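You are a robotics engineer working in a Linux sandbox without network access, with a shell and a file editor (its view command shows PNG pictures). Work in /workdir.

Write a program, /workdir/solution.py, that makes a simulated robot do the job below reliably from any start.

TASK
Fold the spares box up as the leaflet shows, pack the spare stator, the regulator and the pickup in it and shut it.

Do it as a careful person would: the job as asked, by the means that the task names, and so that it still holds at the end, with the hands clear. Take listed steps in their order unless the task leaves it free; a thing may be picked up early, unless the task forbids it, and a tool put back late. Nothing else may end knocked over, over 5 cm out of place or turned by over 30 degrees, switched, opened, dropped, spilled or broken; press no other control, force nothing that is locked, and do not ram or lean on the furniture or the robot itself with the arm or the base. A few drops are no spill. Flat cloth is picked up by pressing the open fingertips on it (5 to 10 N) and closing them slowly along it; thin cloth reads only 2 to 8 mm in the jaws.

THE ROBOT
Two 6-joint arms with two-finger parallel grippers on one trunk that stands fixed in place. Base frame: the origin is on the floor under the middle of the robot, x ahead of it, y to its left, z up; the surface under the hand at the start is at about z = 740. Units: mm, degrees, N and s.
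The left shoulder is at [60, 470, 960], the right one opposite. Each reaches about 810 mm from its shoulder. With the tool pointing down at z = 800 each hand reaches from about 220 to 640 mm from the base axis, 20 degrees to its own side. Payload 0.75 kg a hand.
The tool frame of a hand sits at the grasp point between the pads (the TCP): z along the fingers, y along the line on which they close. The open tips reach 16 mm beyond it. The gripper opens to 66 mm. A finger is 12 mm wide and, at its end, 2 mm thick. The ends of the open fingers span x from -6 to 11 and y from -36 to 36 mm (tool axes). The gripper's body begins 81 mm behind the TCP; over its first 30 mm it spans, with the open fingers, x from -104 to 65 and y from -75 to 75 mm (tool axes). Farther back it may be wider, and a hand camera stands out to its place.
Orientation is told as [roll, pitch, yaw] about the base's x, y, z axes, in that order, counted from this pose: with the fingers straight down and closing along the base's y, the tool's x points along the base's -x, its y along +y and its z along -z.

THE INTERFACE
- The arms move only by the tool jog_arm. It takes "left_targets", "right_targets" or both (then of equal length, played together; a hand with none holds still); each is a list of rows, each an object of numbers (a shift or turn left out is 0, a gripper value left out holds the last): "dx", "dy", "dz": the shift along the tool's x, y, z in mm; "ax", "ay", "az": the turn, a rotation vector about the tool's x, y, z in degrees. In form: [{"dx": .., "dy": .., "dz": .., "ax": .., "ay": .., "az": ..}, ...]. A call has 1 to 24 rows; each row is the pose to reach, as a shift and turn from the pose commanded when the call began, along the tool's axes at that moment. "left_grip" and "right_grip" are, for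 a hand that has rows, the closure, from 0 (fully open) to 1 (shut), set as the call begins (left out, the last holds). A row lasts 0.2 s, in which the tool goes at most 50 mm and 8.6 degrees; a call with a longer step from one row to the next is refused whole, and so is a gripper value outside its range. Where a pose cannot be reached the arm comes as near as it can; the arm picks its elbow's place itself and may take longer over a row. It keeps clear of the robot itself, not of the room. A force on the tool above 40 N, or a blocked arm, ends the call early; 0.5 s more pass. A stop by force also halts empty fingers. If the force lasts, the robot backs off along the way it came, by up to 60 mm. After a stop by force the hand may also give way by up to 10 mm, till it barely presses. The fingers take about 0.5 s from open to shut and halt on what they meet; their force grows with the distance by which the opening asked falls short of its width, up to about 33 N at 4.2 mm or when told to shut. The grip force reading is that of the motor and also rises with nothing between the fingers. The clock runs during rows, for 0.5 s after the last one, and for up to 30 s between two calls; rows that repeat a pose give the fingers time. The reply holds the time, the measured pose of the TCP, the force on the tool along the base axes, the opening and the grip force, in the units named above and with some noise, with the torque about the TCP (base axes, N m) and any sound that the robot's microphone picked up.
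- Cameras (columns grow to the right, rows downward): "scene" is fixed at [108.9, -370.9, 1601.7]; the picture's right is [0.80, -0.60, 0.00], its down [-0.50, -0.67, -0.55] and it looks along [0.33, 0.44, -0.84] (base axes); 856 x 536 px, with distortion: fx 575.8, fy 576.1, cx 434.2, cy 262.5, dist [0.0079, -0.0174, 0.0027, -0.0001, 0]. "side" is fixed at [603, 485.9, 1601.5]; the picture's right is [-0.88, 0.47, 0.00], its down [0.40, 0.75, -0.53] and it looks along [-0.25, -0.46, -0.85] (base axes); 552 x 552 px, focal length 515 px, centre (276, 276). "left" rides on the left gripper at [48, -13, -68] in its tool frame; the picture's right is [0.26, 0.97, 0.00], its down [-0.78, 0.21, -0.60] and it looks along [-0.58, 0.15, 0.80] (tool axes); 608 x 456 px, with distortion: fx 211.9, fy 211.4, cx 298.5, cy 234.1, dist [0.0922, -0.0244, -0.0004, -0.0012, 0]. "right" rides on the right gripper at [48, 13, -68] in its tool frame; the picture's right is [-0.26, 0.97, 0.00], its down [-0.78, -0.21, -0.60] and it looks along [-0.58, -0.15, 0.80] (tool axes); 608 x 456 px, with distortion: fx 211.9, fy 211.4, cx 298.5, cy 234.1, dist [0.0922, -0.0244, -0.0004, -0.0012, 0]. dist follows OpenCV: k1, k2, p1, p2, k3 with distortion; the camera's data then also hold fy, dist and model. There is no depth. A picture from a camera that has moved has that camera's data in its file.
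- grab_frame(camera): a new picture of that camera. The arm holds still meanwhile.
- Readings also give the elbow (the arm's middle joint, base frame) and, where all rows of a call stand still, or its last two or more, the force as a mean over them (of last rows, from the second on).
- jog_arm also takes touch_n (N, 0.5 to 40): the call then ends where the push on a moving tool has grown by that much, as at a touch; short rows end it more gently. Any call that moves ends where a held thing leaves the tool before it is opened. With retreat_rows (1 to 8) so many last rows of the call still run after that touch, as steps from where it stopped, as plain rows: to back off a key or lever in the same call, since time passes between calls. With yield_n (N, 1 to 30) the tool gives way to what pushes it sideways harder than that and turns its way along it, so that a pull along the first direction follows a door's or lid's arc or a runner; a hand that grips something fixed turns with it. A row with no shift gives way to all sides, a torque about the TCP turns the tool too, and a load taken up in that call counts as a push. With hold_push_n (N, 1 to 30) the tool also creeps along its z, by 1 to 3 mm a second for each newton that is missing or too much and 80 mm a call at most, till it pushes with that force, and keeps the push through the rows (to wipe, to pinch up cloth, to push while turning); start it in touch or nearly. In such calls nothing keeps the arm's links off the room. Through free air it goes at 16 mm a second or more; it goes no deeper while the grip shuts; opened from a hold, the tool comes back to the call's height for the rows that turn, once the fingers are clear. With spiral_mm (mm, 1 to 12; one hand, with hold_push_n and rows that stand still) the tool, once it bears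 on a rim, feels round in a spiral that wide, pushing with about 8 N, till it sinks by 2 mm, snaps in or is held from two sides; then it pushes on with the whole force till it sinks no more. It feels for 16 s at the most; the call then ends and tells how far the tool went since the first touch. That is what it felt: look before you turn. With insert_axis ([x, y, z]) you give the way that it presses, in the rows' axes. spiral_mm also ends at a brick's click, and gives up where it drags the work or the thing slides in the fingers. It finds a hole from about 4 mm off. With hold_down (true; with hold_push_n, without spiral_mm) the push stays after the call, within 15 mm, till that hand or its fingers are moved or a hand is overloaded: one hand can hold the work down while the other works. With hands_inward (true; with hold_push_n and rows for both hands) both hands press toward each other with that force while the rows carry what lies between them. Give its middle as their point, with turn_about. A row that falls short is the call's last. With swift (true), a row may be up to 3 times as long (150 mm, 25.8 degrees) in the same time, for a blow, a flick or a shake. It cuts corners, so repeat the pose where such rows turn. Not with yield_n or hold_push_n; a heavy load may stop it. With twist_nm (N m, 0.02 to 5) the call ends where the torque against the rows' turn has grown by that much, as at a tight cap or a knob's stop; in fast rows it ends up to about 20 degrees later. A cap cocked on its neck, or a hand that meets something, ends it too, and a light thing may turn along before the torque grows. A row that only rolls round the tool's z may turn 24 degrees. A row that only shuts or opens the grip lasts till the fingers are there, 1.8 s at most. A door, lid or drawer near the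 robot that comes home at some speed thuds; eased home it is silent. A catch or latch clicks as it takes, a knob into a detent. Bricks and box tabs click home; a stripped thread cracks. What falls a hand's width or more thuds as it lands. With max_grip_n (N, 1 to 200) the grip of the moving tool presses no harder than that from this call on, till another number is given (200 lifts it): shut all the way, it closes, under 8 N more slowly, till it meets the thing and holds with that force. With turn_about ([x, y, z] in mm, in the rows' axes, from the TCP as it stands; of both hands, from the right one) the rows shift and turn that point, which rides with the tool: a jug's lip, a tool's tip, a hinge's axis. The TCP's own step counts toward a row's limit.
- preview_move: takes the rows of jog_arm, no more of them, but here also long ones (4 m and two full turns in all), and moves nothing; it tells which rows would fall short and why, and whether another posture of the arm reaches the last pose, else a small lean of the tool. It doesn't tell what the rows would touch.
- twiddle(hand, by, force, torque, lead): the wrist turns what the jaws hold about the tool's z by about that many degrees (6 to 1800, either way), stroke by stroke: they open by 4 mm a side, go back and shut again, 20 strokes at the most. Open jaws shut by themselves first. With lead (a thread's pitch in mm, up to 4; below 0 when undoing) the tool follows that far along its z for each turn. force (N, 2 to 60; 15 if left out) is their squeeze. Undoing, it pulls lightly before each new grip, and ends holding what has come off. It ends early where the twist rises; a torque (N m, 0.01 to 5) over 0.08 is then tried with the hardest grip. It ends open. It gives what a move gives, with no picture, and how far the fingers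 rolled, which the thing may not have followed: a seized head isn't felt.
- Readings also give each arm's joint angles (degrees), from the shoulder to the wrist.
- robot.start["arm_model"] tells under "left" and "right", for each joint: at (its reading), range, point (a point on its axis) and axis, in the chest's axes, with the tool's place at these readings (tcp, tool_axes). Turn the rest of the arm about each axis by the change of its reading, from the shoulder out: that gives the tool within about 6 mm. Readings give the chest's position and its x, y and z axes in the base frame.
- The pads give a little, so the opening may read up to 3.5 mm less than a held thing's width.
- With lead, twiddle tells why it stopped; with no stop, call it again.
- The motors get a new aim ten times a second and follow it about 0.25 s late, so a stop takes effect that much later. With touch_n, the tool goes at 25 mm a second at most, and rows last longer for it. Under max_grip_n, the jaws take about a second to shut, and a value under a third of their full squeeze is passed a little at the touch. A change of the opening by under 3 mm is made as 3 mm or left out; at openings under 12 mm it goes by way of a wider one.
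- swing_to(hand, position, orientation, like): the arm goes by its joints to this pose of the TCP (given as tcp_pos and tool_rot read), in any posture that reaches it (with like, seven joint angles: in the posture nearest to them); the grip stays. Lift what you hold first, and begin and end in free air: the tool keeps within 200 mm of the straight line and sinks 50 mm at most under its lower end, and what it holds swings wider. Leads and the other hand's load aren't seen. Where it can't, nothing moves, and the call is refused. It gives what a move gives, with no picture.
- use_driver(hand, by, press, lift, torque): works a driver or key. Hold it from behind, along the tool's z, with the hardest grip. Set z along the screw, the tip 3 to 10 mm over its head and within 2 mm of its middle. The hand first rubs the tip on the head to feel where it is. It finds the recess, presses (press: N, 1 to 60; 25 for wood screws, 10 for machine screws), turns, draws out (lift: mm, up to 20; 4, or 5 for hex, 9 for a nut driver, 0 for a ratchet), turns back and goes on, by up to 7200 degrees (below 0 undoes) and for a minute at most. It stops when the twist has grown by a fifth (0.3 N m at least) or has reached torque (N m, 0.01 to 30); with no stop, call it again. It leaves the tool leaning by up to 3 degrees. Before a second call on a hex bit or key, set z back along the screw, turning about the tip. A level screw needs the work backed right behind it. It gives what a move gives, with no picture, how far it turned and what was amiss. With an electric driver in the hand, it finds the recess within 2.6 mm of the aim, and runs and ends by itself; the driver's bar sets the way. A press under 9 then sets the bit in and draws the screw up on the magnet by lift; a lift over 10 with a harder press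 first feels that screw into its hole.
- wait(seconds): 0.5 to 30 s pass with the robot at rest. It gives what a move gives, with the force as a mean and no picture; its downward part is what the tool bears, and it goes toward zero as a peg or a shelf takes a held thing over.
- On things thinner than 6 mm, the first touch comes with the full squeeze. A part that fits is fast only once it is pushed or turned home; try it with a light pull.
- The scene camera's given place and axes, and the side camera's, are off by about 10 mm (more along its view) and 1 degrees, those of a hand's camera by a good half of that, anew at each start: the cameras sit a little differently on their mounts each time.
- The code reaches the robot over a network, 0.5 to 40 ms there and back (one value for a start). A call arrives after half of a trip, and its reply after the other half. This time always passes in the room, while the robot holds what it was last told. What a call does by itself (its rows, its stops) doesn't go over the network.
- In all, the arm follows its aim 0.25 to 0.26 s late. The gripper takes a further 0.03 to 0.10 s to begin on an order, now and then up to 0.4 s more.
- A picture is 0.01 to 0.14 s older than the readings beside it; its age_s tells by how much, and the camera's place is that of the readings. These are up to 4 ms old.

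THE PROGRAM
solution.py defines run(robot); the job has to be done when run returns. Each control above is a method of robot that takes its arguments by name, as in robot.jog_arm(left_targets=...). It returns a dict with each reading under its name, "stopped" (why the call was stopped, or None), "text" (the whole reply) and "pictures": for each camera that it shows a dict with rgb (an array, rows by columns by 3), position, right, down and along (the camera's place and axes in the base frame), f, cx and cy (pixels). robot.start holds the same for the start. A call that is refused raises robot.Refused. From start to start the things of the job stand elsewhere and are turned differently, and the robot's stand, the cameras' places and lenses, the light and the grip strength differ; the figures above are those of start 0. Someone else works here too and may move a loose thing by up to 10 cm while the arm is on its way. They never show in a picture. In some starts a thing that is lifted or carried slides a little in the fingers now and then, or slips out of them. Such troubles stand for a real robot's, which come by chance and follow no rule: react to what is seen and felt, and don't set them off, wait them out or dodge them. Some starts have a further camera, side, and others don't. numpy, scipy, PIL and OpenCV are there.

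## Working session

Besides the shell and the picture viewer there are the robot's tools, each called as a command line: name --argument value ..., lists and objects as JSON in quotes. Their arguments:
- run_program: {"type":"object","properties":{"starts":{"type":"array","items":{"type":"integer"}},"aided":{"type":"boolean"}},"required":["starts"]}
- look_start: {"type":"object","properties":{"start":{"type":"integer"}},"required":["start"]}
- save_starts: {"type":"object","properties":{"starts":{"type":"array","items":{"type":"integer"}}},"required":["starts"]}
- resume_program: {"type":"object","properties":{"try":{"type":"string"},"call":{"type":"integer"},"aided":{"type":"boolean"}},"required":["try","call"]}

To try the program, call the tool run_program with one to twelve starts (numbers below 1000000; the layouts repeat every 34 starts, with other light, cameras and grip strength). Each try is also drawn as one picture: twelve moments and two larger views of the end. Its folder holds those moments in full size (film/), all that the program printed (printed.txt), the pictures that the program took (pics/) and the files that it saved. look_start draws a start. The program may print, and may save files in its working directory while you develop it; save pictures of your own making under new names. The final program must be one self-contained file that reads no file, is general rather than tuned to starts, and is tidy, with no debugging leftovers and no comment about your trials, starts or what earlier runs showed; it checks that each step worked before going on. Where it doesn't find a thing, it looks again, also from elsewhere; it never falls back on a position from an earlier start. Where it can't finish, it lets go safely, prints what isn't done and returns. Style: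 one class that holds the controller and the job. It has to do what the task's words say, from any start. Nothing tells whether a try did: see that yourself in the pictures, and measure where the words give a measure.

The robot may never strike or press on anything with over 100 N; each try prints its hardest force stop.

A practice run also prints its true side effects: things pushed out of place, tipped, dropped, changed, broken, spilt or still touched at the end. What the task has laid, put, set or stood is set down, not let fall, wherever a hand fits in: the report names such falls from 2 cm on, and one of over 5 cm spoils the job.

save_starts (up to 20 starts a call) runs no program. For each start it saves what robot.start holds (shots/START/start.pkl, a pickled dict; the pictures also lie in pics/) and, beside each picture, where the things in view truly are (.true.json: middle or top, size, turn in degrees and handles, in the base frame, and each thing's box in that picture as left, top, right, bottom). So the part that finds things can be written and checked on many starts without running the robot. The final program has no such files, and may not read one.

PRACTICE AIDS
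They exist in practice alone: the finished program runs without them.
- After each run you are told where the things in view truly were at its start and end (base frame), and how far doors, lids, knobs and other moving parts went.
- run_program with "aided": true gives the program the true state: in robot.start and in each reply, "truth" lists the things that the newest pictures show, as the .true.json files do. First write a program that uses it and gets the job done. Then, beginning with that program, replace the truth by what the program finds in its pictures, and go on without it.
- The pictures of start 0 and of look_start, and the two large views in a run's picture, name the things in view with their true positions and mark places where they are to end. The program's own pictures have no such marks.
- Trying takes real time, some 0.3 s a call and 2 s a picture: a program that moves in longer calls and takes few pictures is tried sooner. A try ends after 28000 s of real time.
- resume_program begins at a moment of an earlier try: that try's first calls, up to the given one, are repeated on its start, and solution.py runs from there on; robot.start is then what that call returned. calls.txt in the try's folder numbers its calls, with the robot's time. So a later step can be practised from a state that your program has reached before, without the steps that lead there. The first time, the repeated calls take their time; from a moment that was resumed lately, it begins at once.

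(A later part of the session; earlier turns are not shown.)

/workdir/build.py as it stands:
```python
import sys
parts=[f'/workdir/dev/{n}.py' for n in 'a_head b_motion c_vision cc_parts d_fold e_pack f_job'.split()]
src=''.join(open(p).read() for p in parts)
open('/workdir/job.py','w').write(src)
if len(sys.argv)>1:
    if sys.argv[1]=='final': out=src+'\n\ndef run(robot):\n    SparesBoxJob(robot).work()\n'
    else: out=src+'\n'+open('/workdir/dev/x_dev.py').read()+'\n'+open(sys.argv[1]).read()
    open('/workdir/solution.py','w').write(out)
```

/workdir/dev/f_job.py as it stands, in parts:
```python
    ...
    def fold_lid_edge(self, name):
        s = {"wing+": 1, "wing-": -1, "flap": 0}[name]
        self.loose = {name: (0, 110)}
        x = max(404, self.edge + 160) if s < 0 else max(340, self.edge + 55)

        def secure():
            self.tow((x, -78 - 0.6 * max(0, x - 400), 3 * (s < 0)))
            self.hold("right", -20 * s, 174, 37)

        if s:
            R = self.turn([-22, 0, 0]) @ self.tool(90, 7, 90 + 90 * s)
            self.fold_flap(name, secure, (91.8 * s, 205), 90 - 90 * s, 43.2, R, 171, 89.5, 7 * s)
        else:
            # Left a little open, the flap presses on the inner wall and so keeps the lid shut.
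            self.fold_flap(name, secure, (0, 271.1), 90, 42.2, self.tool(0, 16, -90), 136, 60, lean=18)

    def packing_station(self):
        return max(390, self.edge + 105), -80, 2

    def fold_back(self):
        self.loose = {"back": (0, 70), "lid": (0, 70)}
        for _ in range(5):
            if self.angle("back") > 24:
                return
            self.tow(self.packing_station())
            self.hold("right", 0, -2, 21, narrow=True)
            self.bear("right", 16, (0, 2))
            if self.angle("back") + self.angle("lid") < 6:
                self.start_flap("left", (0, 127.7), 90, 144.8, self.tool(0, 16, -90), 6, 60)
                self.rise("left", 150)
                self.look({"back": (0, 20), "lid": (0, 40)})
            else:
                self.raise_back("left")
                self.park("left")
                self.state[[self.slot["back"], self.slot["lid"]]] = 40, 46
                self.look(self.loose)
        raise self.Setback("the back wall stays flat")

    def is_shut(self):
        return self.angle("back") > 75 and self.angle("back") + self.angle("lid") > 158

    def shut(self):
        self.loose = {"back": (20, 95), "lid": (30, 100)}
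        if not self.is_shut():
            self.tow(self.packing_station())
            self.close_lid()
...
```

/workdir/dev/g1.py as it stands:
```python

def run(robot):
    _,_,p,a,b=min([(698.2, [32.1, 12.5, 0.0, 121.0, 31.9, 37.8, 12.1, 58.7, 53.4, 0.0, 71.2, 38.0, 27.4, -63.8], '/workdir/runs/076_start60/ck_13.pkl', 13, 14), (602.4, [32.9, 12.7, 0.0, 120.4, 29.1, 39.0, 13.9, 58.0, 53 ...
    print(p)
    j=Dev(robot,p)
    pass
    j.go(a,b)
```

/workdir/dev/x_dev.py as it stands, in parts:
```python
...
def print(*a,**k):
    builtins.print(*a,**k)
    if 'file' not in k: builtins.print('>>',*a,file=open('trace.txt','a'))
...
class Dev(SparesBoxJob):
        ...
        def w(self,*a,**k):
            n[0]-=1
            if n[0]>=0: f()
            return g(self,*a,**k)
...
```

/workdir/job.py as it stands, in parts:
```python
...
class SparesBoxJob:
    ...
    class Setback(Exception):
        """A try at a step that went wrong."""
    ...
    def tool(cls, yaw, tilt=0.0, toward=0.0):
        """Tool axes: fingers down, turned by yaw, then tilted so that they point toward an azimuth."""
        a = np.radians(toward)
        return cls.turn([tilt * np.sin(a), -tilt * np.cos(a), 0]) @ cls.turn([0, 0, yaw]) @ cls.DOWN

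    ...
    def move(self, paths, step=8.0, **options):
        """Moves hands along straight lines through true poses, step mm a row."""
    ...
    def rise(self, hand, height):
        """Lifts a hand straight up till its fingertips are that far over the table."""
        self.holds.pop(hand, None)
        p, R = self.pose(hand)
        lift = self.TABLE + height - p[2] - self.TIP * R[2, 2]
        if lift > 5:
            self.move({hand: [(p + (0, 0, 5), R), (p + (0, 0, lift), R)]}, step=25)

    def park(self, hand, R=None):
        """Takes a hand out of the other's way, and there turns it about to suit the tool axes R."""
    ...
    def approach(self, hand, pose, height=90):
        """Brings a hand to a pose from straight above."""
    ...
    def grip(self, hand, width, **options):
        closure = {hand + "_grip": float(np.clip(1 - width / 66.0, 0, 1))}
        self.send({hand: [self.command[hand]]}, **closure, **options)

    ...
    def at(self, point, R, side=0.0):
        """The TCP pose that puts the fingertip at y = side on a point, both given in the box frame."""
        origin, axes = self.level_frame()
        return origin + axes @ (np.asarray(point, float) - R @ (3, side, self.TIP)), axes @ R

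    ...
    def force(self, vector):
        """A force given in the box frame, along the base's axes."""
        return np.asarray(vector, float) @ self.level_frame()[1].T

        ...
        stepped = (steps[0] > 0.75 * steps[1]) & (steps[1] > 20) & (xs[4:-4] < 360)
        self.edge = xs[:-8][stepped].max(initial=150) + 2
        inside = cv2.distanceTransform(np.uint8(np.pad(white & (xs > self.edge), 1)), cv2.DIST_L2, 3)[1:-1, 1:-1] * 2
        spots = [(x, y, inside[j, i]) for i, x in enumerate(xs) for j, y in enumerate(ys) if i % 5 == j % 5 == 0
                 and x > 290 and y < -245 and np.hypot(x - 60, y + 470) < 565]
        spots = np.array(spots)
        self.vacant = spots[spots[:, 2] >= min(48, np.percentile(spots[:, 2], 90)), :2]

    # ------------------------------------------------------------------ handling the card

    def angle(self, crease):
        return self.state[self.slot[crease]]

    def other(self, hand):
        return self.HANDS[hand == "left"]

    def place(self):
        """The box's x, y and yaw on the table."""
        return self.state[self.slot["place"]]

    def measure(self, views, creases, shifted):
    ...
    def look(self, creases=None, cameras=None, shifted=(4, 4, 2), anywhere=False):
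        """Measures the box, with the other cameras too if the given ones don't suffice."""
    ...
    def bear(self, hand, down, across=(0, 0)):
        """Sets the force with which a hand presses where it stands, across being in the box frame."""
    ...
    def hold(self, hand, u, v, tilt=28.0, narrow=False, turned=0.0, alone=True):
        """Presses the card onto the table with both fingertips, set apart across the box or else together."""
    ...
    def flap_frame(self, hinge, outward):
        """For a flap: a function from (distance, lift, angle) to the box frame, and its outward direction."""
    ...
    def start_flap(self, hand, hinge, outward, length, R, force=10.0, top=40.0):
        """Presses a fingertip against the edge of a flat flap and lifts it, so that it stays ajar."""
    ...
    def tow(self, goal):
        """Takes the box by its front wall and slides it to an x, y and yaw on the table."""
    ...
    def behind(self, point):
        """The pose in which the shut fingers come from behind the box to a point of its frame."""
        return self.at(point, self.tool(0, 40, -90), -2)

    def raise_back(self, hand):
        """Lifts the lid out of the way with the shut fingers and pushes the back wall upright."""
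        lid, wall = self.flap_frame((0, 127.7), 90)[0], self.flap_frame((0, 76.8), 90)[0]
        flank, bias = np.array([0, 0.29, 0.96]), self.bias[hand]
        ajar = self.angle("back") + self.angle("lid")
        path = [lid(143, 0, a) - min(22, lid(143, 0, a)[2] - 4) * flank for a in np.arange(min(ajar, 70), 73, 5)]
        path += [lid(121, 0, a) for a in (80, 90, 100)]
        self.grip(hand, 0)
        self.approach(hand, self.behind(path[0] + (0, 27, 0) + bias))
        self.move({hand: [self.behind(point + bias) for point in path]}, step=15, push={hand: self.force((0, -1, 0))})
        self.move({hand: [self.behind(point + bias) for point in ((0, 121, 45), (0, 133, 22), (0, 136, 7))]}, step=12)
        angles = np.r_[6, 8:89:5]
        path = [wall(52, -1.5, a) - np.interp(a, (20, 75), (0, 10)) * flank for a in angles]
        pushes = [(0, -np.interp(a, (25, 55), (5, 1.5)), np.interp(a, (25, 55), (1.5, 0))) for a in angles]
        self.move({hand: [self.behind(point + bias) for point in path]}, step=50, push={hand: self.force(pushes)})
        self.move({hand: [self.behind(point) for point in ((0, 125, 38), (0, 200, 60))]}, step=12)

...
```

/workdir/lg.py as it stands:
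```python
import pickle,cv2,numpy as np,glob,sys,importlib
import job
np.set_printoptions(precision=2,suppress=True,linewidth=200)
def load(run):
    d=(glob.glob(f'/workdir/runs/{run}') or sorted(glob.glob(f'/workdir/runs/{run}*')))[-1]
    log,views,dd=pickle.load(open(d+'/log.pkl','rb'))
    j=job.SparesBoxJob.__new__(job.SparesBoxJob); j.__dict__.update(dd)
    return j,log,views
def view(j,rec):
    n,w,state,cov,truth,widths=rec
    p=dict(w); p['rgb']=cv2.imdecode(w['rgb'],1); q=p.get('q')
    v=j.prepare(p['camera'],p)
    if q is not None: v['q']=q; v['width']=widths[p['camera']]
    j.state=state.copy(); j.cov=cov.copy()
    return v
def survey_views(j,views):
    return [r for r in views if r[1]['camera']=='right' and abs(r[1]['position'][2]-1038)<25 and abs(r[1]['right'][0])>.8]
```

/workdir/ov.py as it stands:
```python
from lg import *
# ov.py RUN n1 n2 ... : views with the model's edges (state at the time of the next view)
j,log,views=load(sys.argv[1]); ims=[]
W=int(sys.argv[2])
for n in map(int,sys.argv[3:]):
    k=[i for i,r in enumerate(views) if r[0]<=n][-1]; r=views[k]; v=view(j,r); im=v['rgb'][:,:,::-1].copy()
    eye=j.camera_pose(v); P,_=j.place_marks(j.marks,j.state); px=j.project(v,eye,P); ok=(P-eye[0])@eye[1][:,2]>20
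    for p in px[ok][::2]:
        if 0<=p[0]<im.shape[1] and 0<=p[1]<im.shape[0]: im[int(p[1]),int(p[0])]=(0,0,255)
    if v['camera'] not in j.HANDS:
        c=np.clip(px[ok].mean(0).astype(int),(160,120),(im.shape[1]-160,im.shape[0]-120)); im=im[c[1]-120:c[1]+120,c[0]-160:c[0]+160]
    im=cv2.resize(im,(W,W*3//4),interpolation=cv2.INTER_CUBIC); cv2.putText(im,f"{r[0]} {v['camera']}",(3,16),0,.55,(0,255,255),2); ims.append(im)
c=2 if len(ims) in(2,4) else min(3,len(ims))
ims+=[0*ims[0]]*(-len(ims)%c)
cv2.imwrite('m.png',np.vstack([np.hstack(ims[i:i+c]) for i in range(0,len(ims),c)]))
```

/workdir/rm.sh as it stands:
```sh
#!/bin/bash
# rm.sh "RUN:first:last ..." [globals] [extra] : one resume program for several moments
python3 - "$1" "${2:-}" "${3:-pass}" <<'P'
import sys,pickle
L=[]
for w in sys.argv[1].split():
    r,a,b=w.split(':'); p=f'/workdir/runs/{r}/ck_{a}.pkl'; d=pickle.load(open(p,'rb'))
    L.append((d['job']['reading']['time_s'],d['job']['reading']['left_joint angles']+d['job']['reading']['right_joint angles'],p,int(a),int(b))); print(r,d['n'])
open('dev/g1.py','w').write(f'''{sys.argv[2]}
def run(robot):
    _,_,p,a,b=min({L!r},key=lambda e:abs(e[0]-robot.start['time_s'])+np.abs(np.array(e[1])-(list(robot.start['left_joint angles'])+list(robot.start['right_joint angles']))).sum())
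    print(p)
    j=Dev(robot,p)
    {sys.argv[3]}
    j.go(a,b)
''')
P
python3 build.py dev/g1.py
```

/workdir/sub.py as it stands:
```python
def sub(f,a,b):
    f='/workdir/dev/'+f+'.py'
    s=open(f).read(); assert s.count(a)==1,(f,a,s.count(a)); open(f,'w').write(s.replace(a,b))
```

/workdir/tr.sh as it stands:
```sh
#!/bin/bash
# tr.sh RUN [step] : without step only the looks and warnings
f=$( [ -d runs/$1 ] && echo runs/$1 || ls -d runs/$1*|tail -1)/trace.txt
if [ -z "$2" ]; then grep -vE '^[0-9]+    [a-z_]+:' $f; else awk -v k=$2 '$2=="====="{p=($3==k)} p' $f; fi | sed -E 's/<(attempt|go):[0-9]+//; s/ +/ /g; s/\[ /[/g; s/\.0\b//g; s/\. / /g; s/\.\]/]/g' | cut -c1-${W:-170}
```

```bash
cd /workdir; for r in runs/078_start* runs/076_start5[3-7]; do echo "== $r"; W=130 ./tr.sh $(basename $r) 15 | grep -E "start_flap:10(1[7-9]|2[0-4])|back=" | sed 's/<fold_back:[0-9]*//' | cut -c1-110| head -6; done; python3 ov.py 078_start63 900 560 577 >/dev/null
```

```text
== runs/078_start63
563 start_flap:1017 l tip [-0.3 239.8 10.9] miss [0.2 0.9 -0.5] F [-3 13 6] w 66.1
564 start_flap:1021 l tip [-0.3 239.6 10.9] miss [0.2 1.1 -0.5] F [-3 13 5] w 66.1
566 start_flap:1024 l tip [-9.7 167 129.2] miss [9.7 5 6 ] F [-2 5 0] w 65.8
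572 L fold_back:1605 4 645 0.74 [399.3 -85.3 3.2] [393, -83] 3 back=6/7 lid=-1/-2
580 start_flap:1017 l tip [-9.2 231.1 10.9] miss [9.1 9.6 -0.4] F [-4 9 6] w 66.1
581 start_flap:1021 l tip [-9 231.1 10.9] miss [9 9.7 -0.4] F [-4 9 5] w 66.1
== runs/078_start65
573 start_flap:1017 l tip [0.1 239.3 10.5] miss [-0.2 1.4 -0.6] F [-2 11 9] w 65.9
574 start_flap:1021 l tip [0.2 239 10.5] miss [-0.3 1.7 -0.6] F [-4 13 6] w 65.9
576 start_flap:1024 l tip [-0.3 171.8 131.3] miss [0.2 0.1 3.4] F [-2 7 4] w 65.9
582 L fold_back:1605 4 690 0.75 [391.5 -76.3 2.1] [387, -76] 2 back=0/0 lid=19/20
596 L fold_back:1610 4 603 0.72 [392.4 -76.6 1.7] [387, -77] 2 back=39/39 lid=40/41
== runs/078_start66
517 start_flap:1017 l tip [-0.8 240.2 10 ] miss [0.8 0.5 -0.4] F [-3 14 10] w 65.9
518 start_flap:1021 l tip [-0.7 240 9.9] miss [0.7 0.7 -0.3] F [-5 15 5] w 65.9
520 start_flap:1024 l tip [-0.6 172.6 130.4] miss [0.6 -0.8 3.9] F [-1 8 3] w 65.9
526 L fold_back:1605 4 563 0.75 [399.5 -84.3 2.2] [390, -85] 2 back=1/0 lid=18/19
540 L fold_back:1610 4 454 0.73 [403.3 -90.5 0 ] [394, -92] 0 back=34/36 lid=45/44
== runs/078_start70
592 start_flap:1017 l tip [0.1 239.6 10.4] miss [-0.1 1 -0.3] F [-3 11 7] w 65.9
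593 start_flap:1021 l tip [0 239.3 10.5] miss [-0.1 1.3 -0.4] F [-3 11 5] w 65.9
595 start_flap:1024 l tip [-0.5 173.8 129.9] miss [0.4 -1.9 5 ] F [-1 6 3] w 65.9
601 L fold_back:1605 4 674 0.75 [391.6 -77.7 2.4] [391, -79] 2 back=0/0 lid=18/19
615 L fold_back:1610 4 574 0.78 [392.9 -77.4 2 ] [392, -79] 2 back=39/40 lid=42/41
== runs/078_start73
565 start_flap:1017 l tip [-1.9 239.8 10.2] miss [1.9 1 -0.6] F [-5 13 10] w 65.9
566 start_flap:1021 l tip [-1.6 239.4 10.2] miss [1.6 1.3 -0.6] F [-3 15 9] w 65.9
568 start_flap:1024 l tip [-1.9 172.3 130.8] miss [1.9 -0.4 3.6] F [-3 8 6] w 65.9
574 L fold_back:1605 4 635 0.76 [399.4 -83.4 3.3] [397, -82] 4 back=0/0 lid=19/19
588 L fold_back:1610 4 535 0.72 [400 -84.2 2.9] [397, -83] 3 back=39/39 lid=41/41
== runs/078_start75
661 start_flap:1017 l tip [-0.4 239.2 9.6] miss [0.4 1.5 -0.4] F [-5 13 9] w 66
662 start_flap:1021 l tip [-0.4 239 9.7] miss [0.4 1.8 -0.5] F [-5 14 8] w 66
664 start_flap:1024 l tip [1.1 171.8 131.2] miss [-1.1 0.1 2.8] F [-2 7 3] w 66
670 L fold_back:1605 4 494 0.63 [398.5 -89.2 3 ] [397, -94] 2 back=1/0 lid=17/19
710 L fold_back:1610 4 406 0.6 [395.3 -76.6 2.1] [394, -82] 2 back=33/34 lid=45/44
== runs/078_start79
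611 start_flap:1017 l tip [-5.9 239.5 9.3] miss [5.7 1.2 -0.8] F [-4 14 10] w 66
612 start_flap:1021 l tip [-5.4 239.3 9.4] miss [5.3 1.4 -0.9] F [-5 14 9] w 66
614 start_flap:1024 l tip [-9.8 169 127.3] miss [9.7 2.9 6.1] F [-3 6 1] w 66
620 L fold_back:1605 4 640 0.77 [388.8 -76.4 2.2] [389, -81] 2 back=6/6 lid=3/3
634 L fold_back:1610 4 554 0.78 [389.2 -76 2 ] [390, -81] 1 back=31/34 lid=24/21
== runs/078_start94
596 start_flap:1017 l tip [-1.2 239.8 10.2] miss [1.2 1 -0.4] F [-4 12 9] w 66.1
597 start_flap:1021 l tip [-1.1 239.4 10.3] miss [1.1 1.3 -0.5] F [-4 12 4] w 66.1
599 start_flap:1024 l tip [-1.1 172.7 130.2] miss [1.1 -0.8 4.4] F [-2 7 4] w 66.1
605 L fold_back:1605 4 581 0.66 [388.9 -79.7 2.7] [390, -83] 3 back=-1/0 lid=20/19
620 L fold_back:1610 4 497 0.63 [390.1 -84.2 1.6] [392, -88] 1 back=38/38 lid=42/42
== runs/076_start53
600 start_flap:1017 l tip [-2.6 239.9 10.4] miss [2.5 0.9 -0.3] F [-5 14 11] w 66
601 start_flap:1021 l tip [-2.7 239.6 10.5] miss [2.6 1.2 -0.4] F [-3 12 5] w 66
603 start_flap:1024 l tip [-1.9 173.8 130 ] miss [1.8 -1.8 4.9] F [-0 8 3] w 66
609 L fold_back:1608 4 582 0.63 [392.1 -82.5 2.9] [392, -83] 3 back=-0/0 lid=19/18
623 L fold_back:1613 4 448 0.58 [393.1 -82.4 2.5] [393, -84] 2 back=40/40 lid=41/41
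== runs/076_start55
594 start_flap:1017 l tip [-0 239.3 10.8] miss [-0 1.4 -0.5] F [-4 15 11] w 65.9
595 start_flap:1021 l tip [0.1 239 10.9] miss [-0.1 1.6 -0.6] F [-4 14 8] w 65.9
597 start_flap:1024 l tip [-0.2 172 130.8] miss [0.2 -0.2 4.2] F [-2 8 4] w 65.9
603 L fold_back:1608 4 643 0.68 [389.9 -83.8 2.6] [386, -86] 2 back=0/0 lid=19/19
617 L fold_back:1613 4 477 0.58 [392.9 -86.3 1.6] [389, -89] 1 back=36/38 lid=44/42
== runs/076_start56
593 start_flap:1017 l tip [0.3 240.2 12.4] miss [-0.4 0.5 -0.3] F [-0 11 5] w 65.9
594 start_flap:1021 l tip [0.2 240 12.5] miss [-0.2 0.8 -0.4] F [-1 11 1] w 65.9
596 start_flap:1024 l tip [-2.3 171.8 133.7] miss [2.3 0.1 3.2] F [1 5 3] w 65.9
602 L fold_back:1608 4 372 0.52 [398.1 -76.7 2.7] [399, -78] 2 back=1/0 lid=17/18
616 L fold_back:1613 4 206 0.48 [398.6 -76 2.5] [400, -78] 2 back=38/40 lid=44/42
== runs/076_start57
717 start_flap:1017 l tip [-2.5 240 10.9] miss [2.3 0.8 -0.4] F [-3 10 8] w 65.9
718 start_flap:1021 l tip [-2.4 239.7 11 ] miss [2.2 1.1 -0.5] F [-5 11 4] w 65.9
720 start_flap:1024 l tip [-7.8 169.5 125.8] miss [7.6 2.5 9.4] F [-3 5 0] w 65.9
726 L fold_back:1608 4 553 0.59 [394.7 -76.6 3 ] [398, -79] 2 back=4/4 lid=5/5
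740 L fold_back:1613 4 488 0.59 [394.9 -75.9 2.8] [398, -79] 2 back=31/33 lid=22/20
```

```bash
cd /workdir; W=170 ./tr.sh 078_start79 | awk '$1>=180 && $1<=350' | grep -v '!' | cut -c1-170; python3 - <<'E'
import pickle
log,views,job=pickle.load(open('runs/078_start79/log.pkl','rb'))
print([(n,w['camera'],tr['leaflet']['centre'][0],tr['leaflet']['call']) for n,w,st,cov,tr,wd in views if 'leaflet' in tr and tr['leaflet']['call']==n and 100<n<400])
print(views[-1][4]['leaflet'], job['edge'])
E
```

```text
186 L drag:991<shift:1113 4 619 0.74 [396.3 34.5 5.2] [398, 31] 5 
193 L start_flap:1011<fold_flap:1509 2 198 0.93 [394.1 31.9 4.9] [397, 30] 5 
206 L fold_flap:1510<fold_side:1532 4 540 0.67 [395.2 31.8 4.8] [397, 28] 4 side-=15/14
226 L fold_flap:1514<fold_side:1532 4 587 0.63 [393.7 29.8 4.7] [396, 26] 4 side-=86/87 front ear-=-39/-39 back ear-=-38/-39
226 ===== 7 turn the ears in ('back ear-',) 332.2 24:07
233 L hold:957<turn_in:1542 2 328 0.67 [391.6 26.8 4.7] [393, 24] 4 
245 L fold_ear:1091<turn_in:1546 2 168 0.67 [390.9 26.5 4.7] [393, 23] 4 back ear-=-40/-39 side-=88/86
257 L turn_in:1547 4 607 0.65 [386.2 24.7 6.4] [388, 21] 6 back ear-=53/89 side-=87/87
263 L fold_ear:1091<turn_in:1546 2 199 0.77 [385.4 24.4 6.2] [388, 21] 6 back ear-=66/89 side-=88/87
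277 L turn_in:1547 4 610 0.65 [385.5 24.1 6.5] [387, 20] 6 back ear-=104/94 side-=87/87
277 ===== 8 turn the ears in ('back ear+',) 403.8 25:18
288 L drag:991<shift:1113 4 633 0.7 [341.8 18.5 2.7] [344, 15] 2 
295 L fold_ear:1091<turn_in:1546 2 201 0.64 [342 19.1 2.6] [344, 14] 2 back ear+=-33/-34 side+=89/89
307 L turn_in:1547 4 498 0.63 [342.9 17.1 1.7] [345, 14] 1 back ear+=95/90 side+=90/90
307 ===== 9 turn the ears in ('front ear+',) 446.2 26:03
316 L hold:957<turn_in:1542 2 289 0.69 [342.5 16.2 1.6] [345, 13] 1 
326 L fold_ear:1091<turn_in:1546 2 191 0.69 [342.8 15 1.9] [345, 12] 1 front ear+=-31/-31 side+=90/90
338 L turn_in:1547 4 559 0.69 [344.6 15.8 2.3] [347, 12] 2 front ear+=86/86 side+=90/89
338 ===== 10 turn the ears in ('front ear-',) 498.1 26:49
348 L drag:991<shift:1113 4 573 0.75 [389.3 23 1.4] [391, 19] 1 
[(129, 'left', 612.0, 129), (130, 'right', 612.0, 130), (142, 'left', 612.0, 142), (143, 'right', 612.0, 143), (144, 'scene', 612.0, 144), (145, 'side', 612.0, 145), (164, 'left', 612.0, 164), (165, 'right', 612.0, 165), (166, 'scene', 612.0, 166), (167, 'side', 612.0, 167), (294, 'left', 615.0, 294), (295, 'right', 615.0, 295), (345, 'left', 620.0, 345), (346, 'right', 620.0, 346), (347, 'scene', 620.0, 347), (348, 'side', 620.0, 348)]
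{'name': 'leaflet', 'centre': [620.0, 139.0, 873.0], 'size': [420.0, 193.0, 265.0], 'yaw': -89.0, 'tilt': 0, 'foot_top_z': [740.0, 1005.0], 'call': 749} 202.0
```

View /workdir/runs/078_start79/film.png

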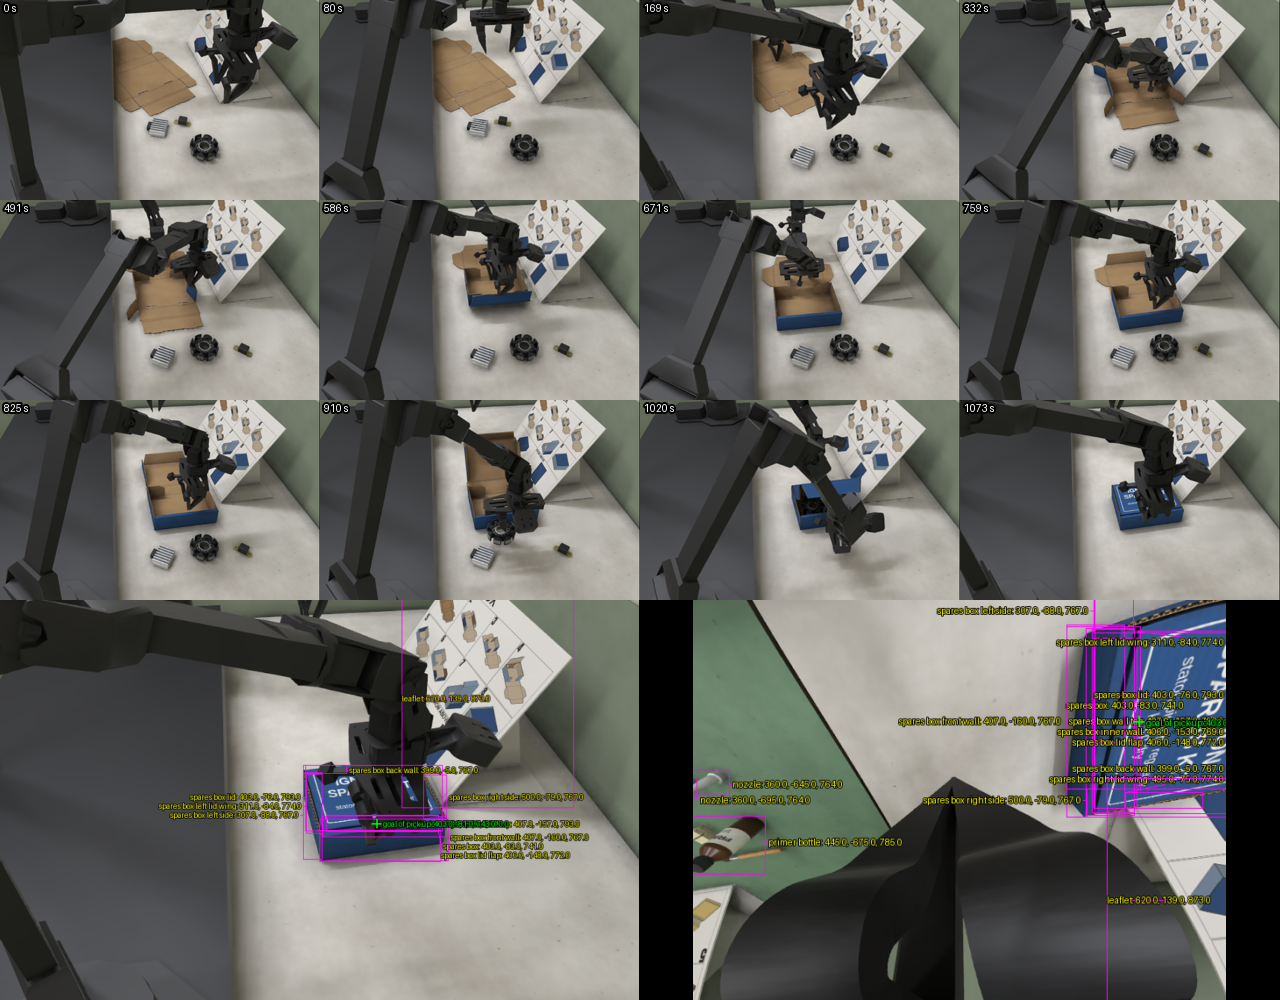

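```bash
cd /workdir; python3 - <<'E'
from sub import sub
sub('d_fold','''        return self.at(point, self.tool(0, 40, -90), -2)

    def raise_back(self, hand):
        """Lifts the lid out of the way with the shut fingers and pushes the back wall upright."""
        lid, wall = self.flap_frame((0, 127.7), 90)[0], self.flap_frame((0, 76.8), 90)[0]
        flank, bias = np.array([0, 0.29, 0.96]), self.bias[hand]
        ajar = self.angle("back") + self.angle("lid")
        path = [lid(143, 0, a) - min(22, lid(143, 0, a)[2] - 4) * flank for a in np.arange(min(ajar, 70), 73, 5)]
        path += [lid(121, 0, a) for a in (80, 90, 100)]
        self.grip(hand, 0)
        self.approach(hand, self.behind(path[0] + (0, 27, 0) + bias))
        self.move({hand: [self.behind(point + bias) for point in path]}, step=15, push={hand: self.force((0, -1, 0))})
''','''        return self.at(point, self.tool(0, 40, -90), -2)

    def lift_lid(self, hand, upright):
        """Lifts the lid, which stands ajar, on the shut fingers: till upright, or else part way and down again."""
        lid, bias = self.flap_frame((0, 127.7), 90)[0], self.bias[hand]
        angles = np.arange(min(self.angle("back") + self.angle("lid"), 70), 73, 5)
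        path = [lid(143, 0, a) - min(22, lid(143, 0, a)[2] - 4) * self.FLANK for a in angles]
        start = path[0] + (0, 27, 0)
        path += [lid(121, 0, a) for a in (80, 90, 100)] if upright else [*path[::-1], start]
        self.grip(hand, 0)
        self.approach(hand, self.behind(start + bias))
        self.move({hand: [self.behind(point + bias) for point in path]}, step=15, push={hand: self.force((0, -1, 0))})

    def raise_back(self, hand):
        """Lifts the lid out of the way and pushes the back wall upright."""
        wall, bias = self.flap_frame((0, 76.8), 90)[0], self.bias[hand]
        self.lift_lid(hand, upright=True)
''')
sub('d_fold','np.interp(a, (20, 75), (0, 10)) * flank for','np.interp(a, (20, 75), (0, 10)) * self.FLANK for')
sub('d_fold','''handling the card

''','''handling the card

    FLANK = np.array([0, 0.29, 0.96])  # up the side of fingers that come from behind the box

''')
s=open('dev/f_job.py').read()
a=s.index('    def fold_back(self):'); b=s.index('    def is_shut(self):')
s=s[:a]+'''    def fold_back(self):
        """Breaks the lid's crease with the back wall held flat, then raises that wall with the floor held."""
        self.loose = {"back": (0, 70), "lid": (0, 70)}
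        for _ in range(7):
            creased = self.angle("lid") > 12
            if creased and self.angle("back") > 24:
                return
            self.tow(self.packing_station())
            self.hold("right", 0, -2 if creased else 100, 21, narrow=True)
            self.bear("right", 16, (0, 2))
            if creased:
                self.raise_back("left")
                self.park("left")
                self.state[[self.slot["back"], self.slot["lid"]]] = 40, 46
                self.look(self.loose)
                continue
            self.state[self.slot["back"]] = 0
            if self.angle("lid") < 4:
                self.start_flap("left", (0, 127.7), 90, 144.8, self.tool(0, 16, -90), 6, 60)
            else:
                self.lift_lid("left", upright=False)
            self.rise("left", 150)
            self.look({"lid": (0, 45)})
        raise self.Setback("the back wall stays flat")

'''+s[b:]
open('dev/f_job.py','w').write(s)
sub('f_job','43.2, R, 171, 89.5, 7 * s)','43.2, R, 173, 90, 7 * s)')
E
./rm.sh "078_start63:14:19 078_start79:15:15 076_start57:15:15 078_start94:13:15"
```

```text
078_start63 485
078_start79 575
076_start57 697
078_start94 461
```

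resume_program --try "078_start63" --call 485 --aided true

```text
start 63: the program ran to its end; ended at 1015 s after 239 calls; force stops 0; side effects: none; picture: runs/079_start63/film.png
truly, at the start (base frame, mm): spares box middle [328.0, 116.0, 741.0], turned 19.0 degrees; spare stator middle [325.0, -299.0, 753.0], turned -151.0 degrees; spares box inside top [328.0, 118.0, 743.0], turned 19.0 degrees; regulator middle [359.0, -182.0, 751.0], turned -76.0 degrees; pickup middle [484.0, -172.0, 750.0], turned -163.0 degrees; spares box left side middle [213.0, 77.0, 741.0], turned to 0.0 degrees (shut 90.0, open 0.0); spares box left front ear middle [246.0, -20.0, 741.0], turned to -0.0 degrees (shut 90.0, open 0.0); spares box front wall middle [361.0, 20.0, 741.0], turned to -0.0 degrees (shut 90.0, open 0.0); spares box inner wall middle [380.0, -35.0, 741.0], turned to -0.0 degrees (shut 90.0, open 0.0); spares box left back ear middle [180.0, 173.0, 741.0], turned to 0.0 degrees (shut 90.0, open 0.0); spares box wall top middle [371.0, -8.0, 741.0], turned to -0.0 degrees (shut 90.0, open 0.0); spares box back wall middle [295.0, 213.0, 741.0], turned to -0.0 degrees (shut 90.0, open 0.0); spares box right side middle [444.0, 156.0, 741.0], turned to 0.0 degrees (shut 90.0, open 0.0); spares box right front ear middle [477.0, 59.0, 741.0], turned to -0.0 degrees (shut 90.0, open 0.0); spares box right back ear middle [411.0, 252.0, 741.0], turned to 0.0 degrees (shut 90.0, open 0.0); spares box left lid wing middle [157.0, 272.0, 741.0], turned to 0.0 degrees (shut 90.0, open 0.0)
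truly, at the end (base frame, mm): spares box middle [386.0, -89.0, 741.0], turned 2.0 degrees; spares box inside top [386.0, -88.0, 743.0], turned 2.0 degrees; spares box wall top middle [389.0, -163.0, 793.0], turned to 80.3 degrees (shut 90.0, open 0.0); spares box front wall middle [389.0, -166.0, 767.0], turned to 89.5 degrees (shut 90.0, open 0.0); spares box lid flap middle [388.0, -155.0, 773.0], turned to 87.7 degrees (shut 90.0, open 0.0); spares box inner wall middle [389.0, -159.0, 769.0], turned to 98.8 degrees (shut 90.0, open 0.0); spares box lid middle [386.0, -82.0, 793.0], turned to 91.9 degrees (shut 90.0, open 0.0); spares box left lid wing middle [293.0, -89.0, 774.0], turned to 88.0 degrees (shut 90.0, open 0.0); spares box left side middle [289.0, -93.0, 767.0], turned to 89.9 degrees (shut 90.0, open 0.0); spares box right lid wing middle [478.0, -82.0, 774.0], turned to 88.7 degrees (shut 90.0, open 0.0); spares box right side middle [482.0, -86.0, 767.0], turned to 89.8 degrees (shut 90.0, open 0.0); spares box back wall middle [383.0, -12.0, 767.0], turned to 87.5 degrees (shut 90.0, open 0.0); leaflet middle [647.0, 120.0, 873.0], turned -81.0 degrees; nozzle middle [360.0, -645.0, 764.0], turned 90.0 degrees; nozzle cap middle [276.0, -654.0, 757.0], turned 93.0 degrees; primer bottle middle [445.0, -675.0, 785.0], turned -90.0 degrees
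truly, parts that move: spares box left side turns from 90 (shut) to 0 (open) degrees: 0 at the start, 0 to 161.9 on the way, 89.9 at the end; spares box left front ear turns from 90 (shut) to 0 (open) degrees: -0 at the start, -78.9 to 163.9 on the way, 89.6 at the end; spares box front wall turns from 90 (shut) to 0 (open) degrees: -0 at the start, -2.5 to 90.6 on the way, 89.5 at the end; spares box inner wall turns from 90 (shut) to 0 (open) degrees: -0 at the start, -0.1 to 109.5 on the way, 98.8 at the end; spares box left back ear turns from 90 (shut) to 0 (open) degrees: 0 at the start, -78.9 to 163.3 on the way, 89.5 at the end; spares box wall top turns from 90 (shut) to 0 (open) degrees: -0 at the start, -0.6 to 98.5 on the way, 80.3 at the end; spares box back wall turns from 90 (shut) to 0 (open) degrees: -0 at the start, -3.7 to 90.5 on the way, 87.5 at the end; spares box right side turns from 90 (shut) to 0 (open) degrees: 0 at the start, 0 to 161.1 on the way, 89.8 at the end
/workdir/runs/078_start63/ck_14.pkl
DONE 724
```

resume_program --try "078_start79" --call 575 --aided true

```text
start 79: the program ran to its end; ended at 900 s after 67 calls; force stops 0; side effects: kit box is still touched; picture: runs/080_start79/film.png
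truly, at the start (base frame, mm): spares box middle [296.0, 103.0, 741.0], turned 24.0 degrees; spare stator middle [420.0, -255.0, 753.0], turned 58.0 degrees; spares box inside top [295.0, 105.0, 743.0], turned 24.0 degrees; regulator middle [300.0, -158.0, 751.0], turned -111.0 degrees; pickup middle [383.0, -144.0, 750.0], turned 157.0 degrees; spares box front wall middle [337.0, 10.0, 741.0], turned to -0.0 degrees (shut 90.0, open 0.0); spares box left side middle [184.0, 53.0, 741.0], turned to 0.0 degrees (shut 90.0, open 0.0); spares box back wall middle [254.0, 196.0, 741.0], turned to -0.0 degrees (shut 90.0, open 0.0); spares box wall top middle [349.0, -17.0, 741.0], turned to -0.0 degrees (shut 90.0, open 0.0); spares box left front ear middle [226.0, -40.0, 741.0], turned to -0.0 degrees (shut 90.0, open 0.0); spares box right side middle [407.0, 153.0, 741.0], turned to 0.0 degrees (shut 90.0, open 0.0); spares box inner wall middle [361.0, -42.0, 741.0], turned to -0.0 degrees (shut 90.0, open 0.0); spares box right front ear middle [449.0, 60.0, 741.0], turned to -0.0 degrees (shut 90.0, open 0.0); spares box right back ear middle [365.0, 246.0, 741.0], turned to 0.0 degrees (shut 90.0, open 0.0); spares box lid middle [214.0, 285.0, 741.0], turned to -0.0 degrees (shut 90.0, open 0.0); leaflet middle [612.0, 139.0, 873.0], turned -87.0 degrees
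truly, at the end (base frame, mm): spares box middle [391.0, -81.0, 741.0], turned 1.0 degrees; spare stator middle [420.0, -255.0, 753.0], turned 58.0 degrees; spares box inside top [391.0, -79.0, 743.0], turned 1.0 degrees; regulator middle [299.0, -266.0, 751.0], turned -122.0 degrees; pickup middle [529.0, -275.0, 750.0], turned 136.0 degrees; spares box inner wall middle [392.0, -151.0, 769.0], turned to 99.5 degrees (shut 90.0, open 0.0); spares box front wall middle [392.0, -158.0, 767.0], turned to 89.5 degrees (shut 90.0, open 0.0); spares box wall top middle [392.0, -154.0, 793.0], turned to 79.6 degrees (shut 90.0, open 0.0); spares box right side middle [487.0, -79.0, 767.0], turned to 89.9 degrees (shut 90.0, open 0.0); spares box left side middle [294.0, -83.0, 767.0], turned to 88.7 degrees (shut 90.0, open 0.0); spares box right back ear middle [457.0, -6.0, 767.0], turned to 89.3 degrees (shut 90.0, open 0.0); spares box back wall middle [389.0, 16.0, 757.0], turned to 36.4 degrees (shut 90.0, open 0.0); spares box left back ear middle [321.0, -11.0, 768.0], turned to 92.9 degrees (shut 90.0, open 0.0); spares box lid middle [388.0, 49.0, 842.0], turned to 43.8 degrees (shut 90.0, open 0.0); spares box right lid wing middle [481.0, 32.0, 849.0], turned to 90.1 degrees (shut 90.0, open 0.0); spares box left lid wing middle [296.0, 28.0, 849.0], turned to 89.0 degrees (shut 90.0, open 0.0)
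truly, parts that move: spares box front wall turns from 90 (shut) to 0 (open) degrees: -0 at the start, -5.2 to 90.6 on the way, 89.5 at the end; spares box left side turns from 90 (shut) to 0 (open) degrees: 0 at the start, 0 to 161 on the way, 88.7 at the end; spares box back wall turns from 90 (shut) to 0 (open) degrees: -0 at the start, -4.9 to 85 on the way, 36.4 at the end; spares box wall top turns from 90 (shut) to 0 (open) degrees: -0 at the start, -0.6 to 98.4 on the way, 79.6 at the end; spares box left front ear turns from 90 (shut) to 0 (open) degrees: -0 at the start, -78 to 163.9 on the way, 89.6 at the end; spares box right side turns from 90 (shut) to 0 (open) degrees: 0 at the start, 0 to 161.4 on the way, 89.9 at the end; spares box inner wall turns from 90 (shut) to 0 (open) degrees: -0 at the start, -0 to 108.5 on the way, 99.5 at the end; spares box right front ear turns from 90 (shut) to 0 (open) degrees: -0 at the start, -78.8 to 164.1 on the way, 89.6 at the end
/workdir/runs/078_start79/ck_15.pkl
DONE 642
```

resume_program --try "076_start57" --call 697 --aided true

```text
start 57: the program ran to its end; ended at 1051 s after 53 calls; force stops 0; side effects: kit box is still touched; picture: runs/081_start57/film.png
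truly, at the start (base frame, mm): spares box middle [430.0, 122.0, 741.0], turned 3.0 degrees; spare stator middle [599.0, -248.0, 753.0], turned 130.0 degrees; spares box inside top [430.0, 123.0, 743.0], turned 3.0 degrees; regulator middle [348.0, -217.0, 751.0], turned -84.0 degrees; pickup middle [399.0, -141.0, 750.0], turned -99.0 degrees; spares box left side middle [308.0, 116.0, 741.0], turned to 0.0 degrees (shut 90.0, open 0.0); spares box left front ear middle [313.0, 13.0, 741.0], turned to -0.0 degrees (shut 90.0, open 0.0); spares box left back ear middle [303.0, 218.0, 741.0], turned to 0.0 degrees (shut 90.0, open 0.0); spares box front wall middle [434.0, 19.0, 741.0], turned to -0.0 degrees (shut 90.0, open 0.0); spares box back wall middle [425.0, 224.0, 741.0], turned to -0.0 degrees (shut 90.0, open 0.0); spares box wall top middle [436.0, -9.0, 741.0], turned to -0.0 degrees (shut 90.0, open 0.0); spares box inner wall middle [437.0, -38.0, 741.0], turned to -0.0 degrees (shut 90.0, open 0.0); spares box right side middle [552.0, 127.0, 741.0], turned to 0.0 degrees (shut 90.0, open 0.0); spares box left lid wing middle [309.0, 319.0, 741.0], turned to 0.0 degrees (shut 90.0, open 0.0); spares box right front ear middle [556.0, 25.0, 741.0], turned to -0.0 degrees (shut 90.0, open 0.0); spares box lid middle [420.0, 321.0, 741.0], turned to 0.0 degrees (shut 90.0, open 0.0)
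truly, at the end (base frame, mm): spares box middle [400.0, -84.0, 741.0], turned 1.0 degrees; spare stator middle [599.0, -248.0, 753.0], turned 130.0 degrees; spares box inside top [400.0, -82.0, 743.0], turned 1.0 degrees; regulator middle [374.0, -265.0, 751.0], turned -92.0 degrees; pickup middle [492.0, -264.0, 750.0], turned -130.0 degrees; spares box inner wall middle [401.0, -153.0, 769.0], turned to 98.7 degrees (shut 90.0, open 0.0); spares box front wall middle [401.0, -161.0, 767.0], turned to 89.5 degrees (shut 90.0, open 0.0); spares box wall top middle [401.0, -157.0, 793.0], turned to 80.4 degrees (shut 90.0, open 0.0); spares box right side middle [496.0, -83.0, 767.0], turned to 90.0 degrees (shut 90.0, open 0.0); spares box left side middle [303.0, -85.0, 767.0], turned to 90.1 degrees (shut 90.0, open 0.0); spares box back wall middle [399.0, 13.0, 757.0], turned to 38.1 degrees (shut 90.0, open 0.0); spares box right back ear middle [467.0, -9.0, 767.0], turned to 89.2 degrees (shut 90.0, open 0.0); spares box left back ear middle [331.0, -11.0, 767.0], turned to 89.2 degrees (shut 90.0, open 0.0); spares box lid middle [398.0, 46.0, 843.0], turned to 41.9 degrees (shut 90.0, open 0.0); spares box right lid wing middle [491.0, 28.0, 850.0], turned to 88.0 degrees (shut 90.0, open 0.0); spares box left lid wing middle [305.0, 26.0, 850.0], turned to 86.0 degrees (shut 90.0, open 0.0)
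truly, parts that move: spares box left side turns from 90 (shut) to 0 (open) degrees: 0 at the start, 0 to 161.6 on the way, 90.1 at the end; spares box left front ear turns from 90 (shut) to 0 (open) degrees: -0 at the start, -78.9 to 164.8 on the way, 89.6 at the end; spares box left back ear turns from 90 (shut) to 0 (open) degrees: 0 at the start, -78.9 to 163.4 on the way, 89.2 at the end; spares box front wall turns from 90 (shut) to 0 (open) degrees: -0 at the start, -2.9 to 90.6 on the way, 89.5 at the end; spares box back wall turns from 90 (shut) to 0 (open) degrees: -0 at the start, -5.9 to 88.4 on the way, 38.1 at the end; spares box wall top turns from 90 (shut) to 0 (open) degrees: -0 at the start, -0.6 to 98.5 on the way, 80.4 at the end; spares box inner wall turns from 90 (shut) to 0 (open) degrees: -0 at the start, -0 to 110.2 on the way, 98.7 at the end; spares box right side turns from 90 (shut) to 0 (open) degrees: 0 at the start, 0 to 161.1 on the way, 90 at the end
/workdir/runs/076_start57/ck_15.pkl
DONE 750
```

```bash
cd /workdir; for r in 079_start63 080_start79 081_start57; do echo "== $r"; W=150 ./tr.sh $r 15 | grep -E "start_flap:10(1[7-9]|2[0-9])|back=|lid=|!|lift_lid|raise_back|tow" | sed 's/<fold_back:[0-9]*//' | cut -c1-130; done; W=150 ./tr.sh 079_start63 14 | grep -E "wing-=|raise_flap:10[56]" | tail -8
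```

```text
== 079_start63
549 L tow:1147 2 233 0.82 [402.8 -77.9 2.4] [397, -76] 3 
550 tow:1148 r tip [1.2 -72.9 35.2] miss [-1.3 -0.1 -1.2] F [1 -0 1] w 36
552 tow:1153 r tip [1.6 -73.5 34.1] miss [-1.7 0.4 -0.1] F [4 4 -1] w 8.4
558 L tow:1157 4 511 0.83 [390.7 -79.8 2.2] [385, -78] 2 
577 start_flap:1019 l tip [-3 239.6 10.5] miss [3 1.1 0.2] F [-1 11 4] w 66.1
578 start_flap:1023 l tip [-3.5 238.6 10.7] miss [3.4 2.1 0.1] F [-2 10 2] w 66.1
580 start_flap:1026 l tip [-5.5 170.6 131.5] miss [5.4 1.3 4 ] F [-3 7 4] w 66.1
581 start_flap:1028 l tip [-1.3 245.3 137.3] miss [1.3 0.4 -1.3] F [3 -3 0] w 66.1
586 L fold_back:1623 4 536 0.69 [390.8 -83.5 2.9] [385, -81] 3 lid=20/20
601 lift_lid:1226<raise_back:1231 l tip [-2.4 109.5 117.6] miss [2.4 -1.3 3.4] F [-2 4 1] w 0
602 raise_back:1232 l tip [0.4 139.6 4.9] miss [-0.4 -2.1 2.4] F [0 0 2] w 0
603 raise_back:1236 l tip [3.5 78 52.5] miss [-3.5 0.7 -8.3] F [-2 6 10] w 0
604 raise_back:1237 l tip [-0.3 202 57.9] miss [0.3 -0.4 0.8] F [2 -2 -2] w 0
610 L fold_back:1615 4 323 0.59 [393.5 -85.8 1.9] [387, -84] 2 back=38/38 lid=43/42
== 080_start79
582 L tow:1147 2 302 0.77 [401.8 -79.1 2.6] [402, -84] 2 
583 tow:1148 r tip [0.6 -73 33.8] miss [-0.6 -0 0.2] F [1 0 1] w 36
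585 tow:1153 r tip [-0.9 -71.1 33.7] miss [0.8 -1.9 0.3] F [4 3 -1] w 8.5
591 L tow:1157 4 543 0.79 [388.5 -77.3 2.1] [389, -82] 1 
609 start_flap:1019 l tip [-2.3 239.9 9.1] miss [2.2 0.8 -0.3] F [-5 14 9] w 66
610 start_flap:1023 l tip [-2.2 239.7 9.1] miss [2 1.1 -0.4] F [-5 14 6] w 66
610 ! start_flap:1026 ['left'] {'hands': 8}
612 start_flap:1026 l tip [-1.9 171.7 131.6] miss [1.8 0.2 2 ] F [-3 7 4] w 66
613 start_flap:1028 l tip [-0.3 245.2 136.4] miss [0.2 0.5 -0.4] F [3 -3 -1] w 66
618 L fold_back:1623 4 555 0.65 [388.9 -76.8 2.1] [389, -82] 1 lid=20/20
633 lift_lid:1226<raise_back:1231 l tip [-2.2 108.5 117.1] miss [2.1 -0.3 2 ] F [-2 4 1] w 0
634 raise_back:1232 l tip [0.1 137.8 3 ] miss [-0.3 -0.3 2.3] F [-0 0 2] w 0
635 raise_back:1236 l tip [3 83.2 37.9] miss [-3.2 -4.5 4.3] F [-3 10 2] w 0
636 raise_back:1237 l tip [-0.7 201.8 58.3] miss [0.5 -0.3 0.4] F [3 -1 -3] w 0
642 L fold_back:1615 4 419 0.7 [390.4 -75.8 1.8] [391, -81] 1 back=35/36 lid=46/44
== 081_start57
717 start_flap:1019 l tip [-2.5 240.6 10.7] miss [2.4 0.2 -0.1] F [-5 13 9] w 65.9
718 start_flap:1023 l tip [-2.4 240.4 10.8] miss [2.2 0.3 -0.2] F [-5 13 6] w 65.9
718 ! start_flap:1026 ['left'] {'hands': 10}
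720 start_flap:1026 l tip [-3.1 173.1 131.2] miss [3 -1.1 4.2] F [-3 9 6] w 65.9
721 start_flap:1028 l tip [0.7 246.1 135.2] miss [-0.9 -0.3 0.8] F [3 -3 -1] w 65.9
726 L fold_back:1623 4 541 0.55 [394.3 -77.8 3 ] [398, -80] 2 lid=20/20
741 lift_lid:1226<raise_back:1231 l tip [-4.1 109.4 117.4] miss [4 -1.1 3.4] F [-3 5 2] w 0
742 raise_back:1232 l tip [-1.6 138.6 5.6] miss [1.5 -1.1 1.5] F [-0 1 1] w 0
743 raise_back:1236 l tip [1.5 76.5 52.3] miss [-1.6 2.3 -8.3] F [-4 8 9] w 0
744 raise_back:1237 l tip [-3 201.4 58.8] miss [2.8 0.1 -0 ] F [2 -3 -3] w 0
750 L fold_back:1615 4 499 0.6 [396.4 -81.3 1.4] [400, -84] 1 back=37/38 lid=43/42
528 L fold_flap:1517<fold_lid_edge:1593 4 505 0.75 [404 -77.8 2.6] [398, -75] 3 wing-=15/17
533 raise_flap:1055<fold_flap:1519 l tip [-100.5 203.3 7.4] miss [0.8 -1.1 0.5] F [-9 5 2] w 66.1
534 raise_flap:1057<fold_flap:1519 l tip [-65.3 201.8 35.3] miss [-2.1 -1.8 -0.5] F [-6 2 2] w 66.1
535 raise_flap:1059<fold_flap:1519 l tip [-49.3 205.5 11.4] miss [1.2 -0 0.6] F [-4 2 7] w 23.8
536 raise_flap:1068<fold_flap:1519 l tip [-76.5 204.2 34.8] miss [-0.1 1.3 -1.4] F [1 -2 -2] w 23.4
542 L fold_flap:1521<fold_lid_edge:1593 4 500 0.74 [403.9 -77.6 2.5] [398, -75] 3 wing-=90/90
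```

```bash
cd /workdir; tail -2 runs/077_start60/calls.txt; python3 - <<'E'
from sub import sub
sub('f_job','self.hold("right", 0, -2 if creased else 100, 21, narrow=True)','self.hold("right", 0, *((-2, 21) if creased else (97, 25)), narrow=True)')
E
cp runs/077_start60/ck_end.pkl runs/077_start60/ck_15.pkl
./rm.sh "077_start60:15:19" "" "g=Dev.start_flap; Dev.start_flap=lambda s,*a: g(s,*a[:-1],26)"
```

```text
603 827.2 s grab_frame
604 827.4 s grab_frame
077_start60 604
```

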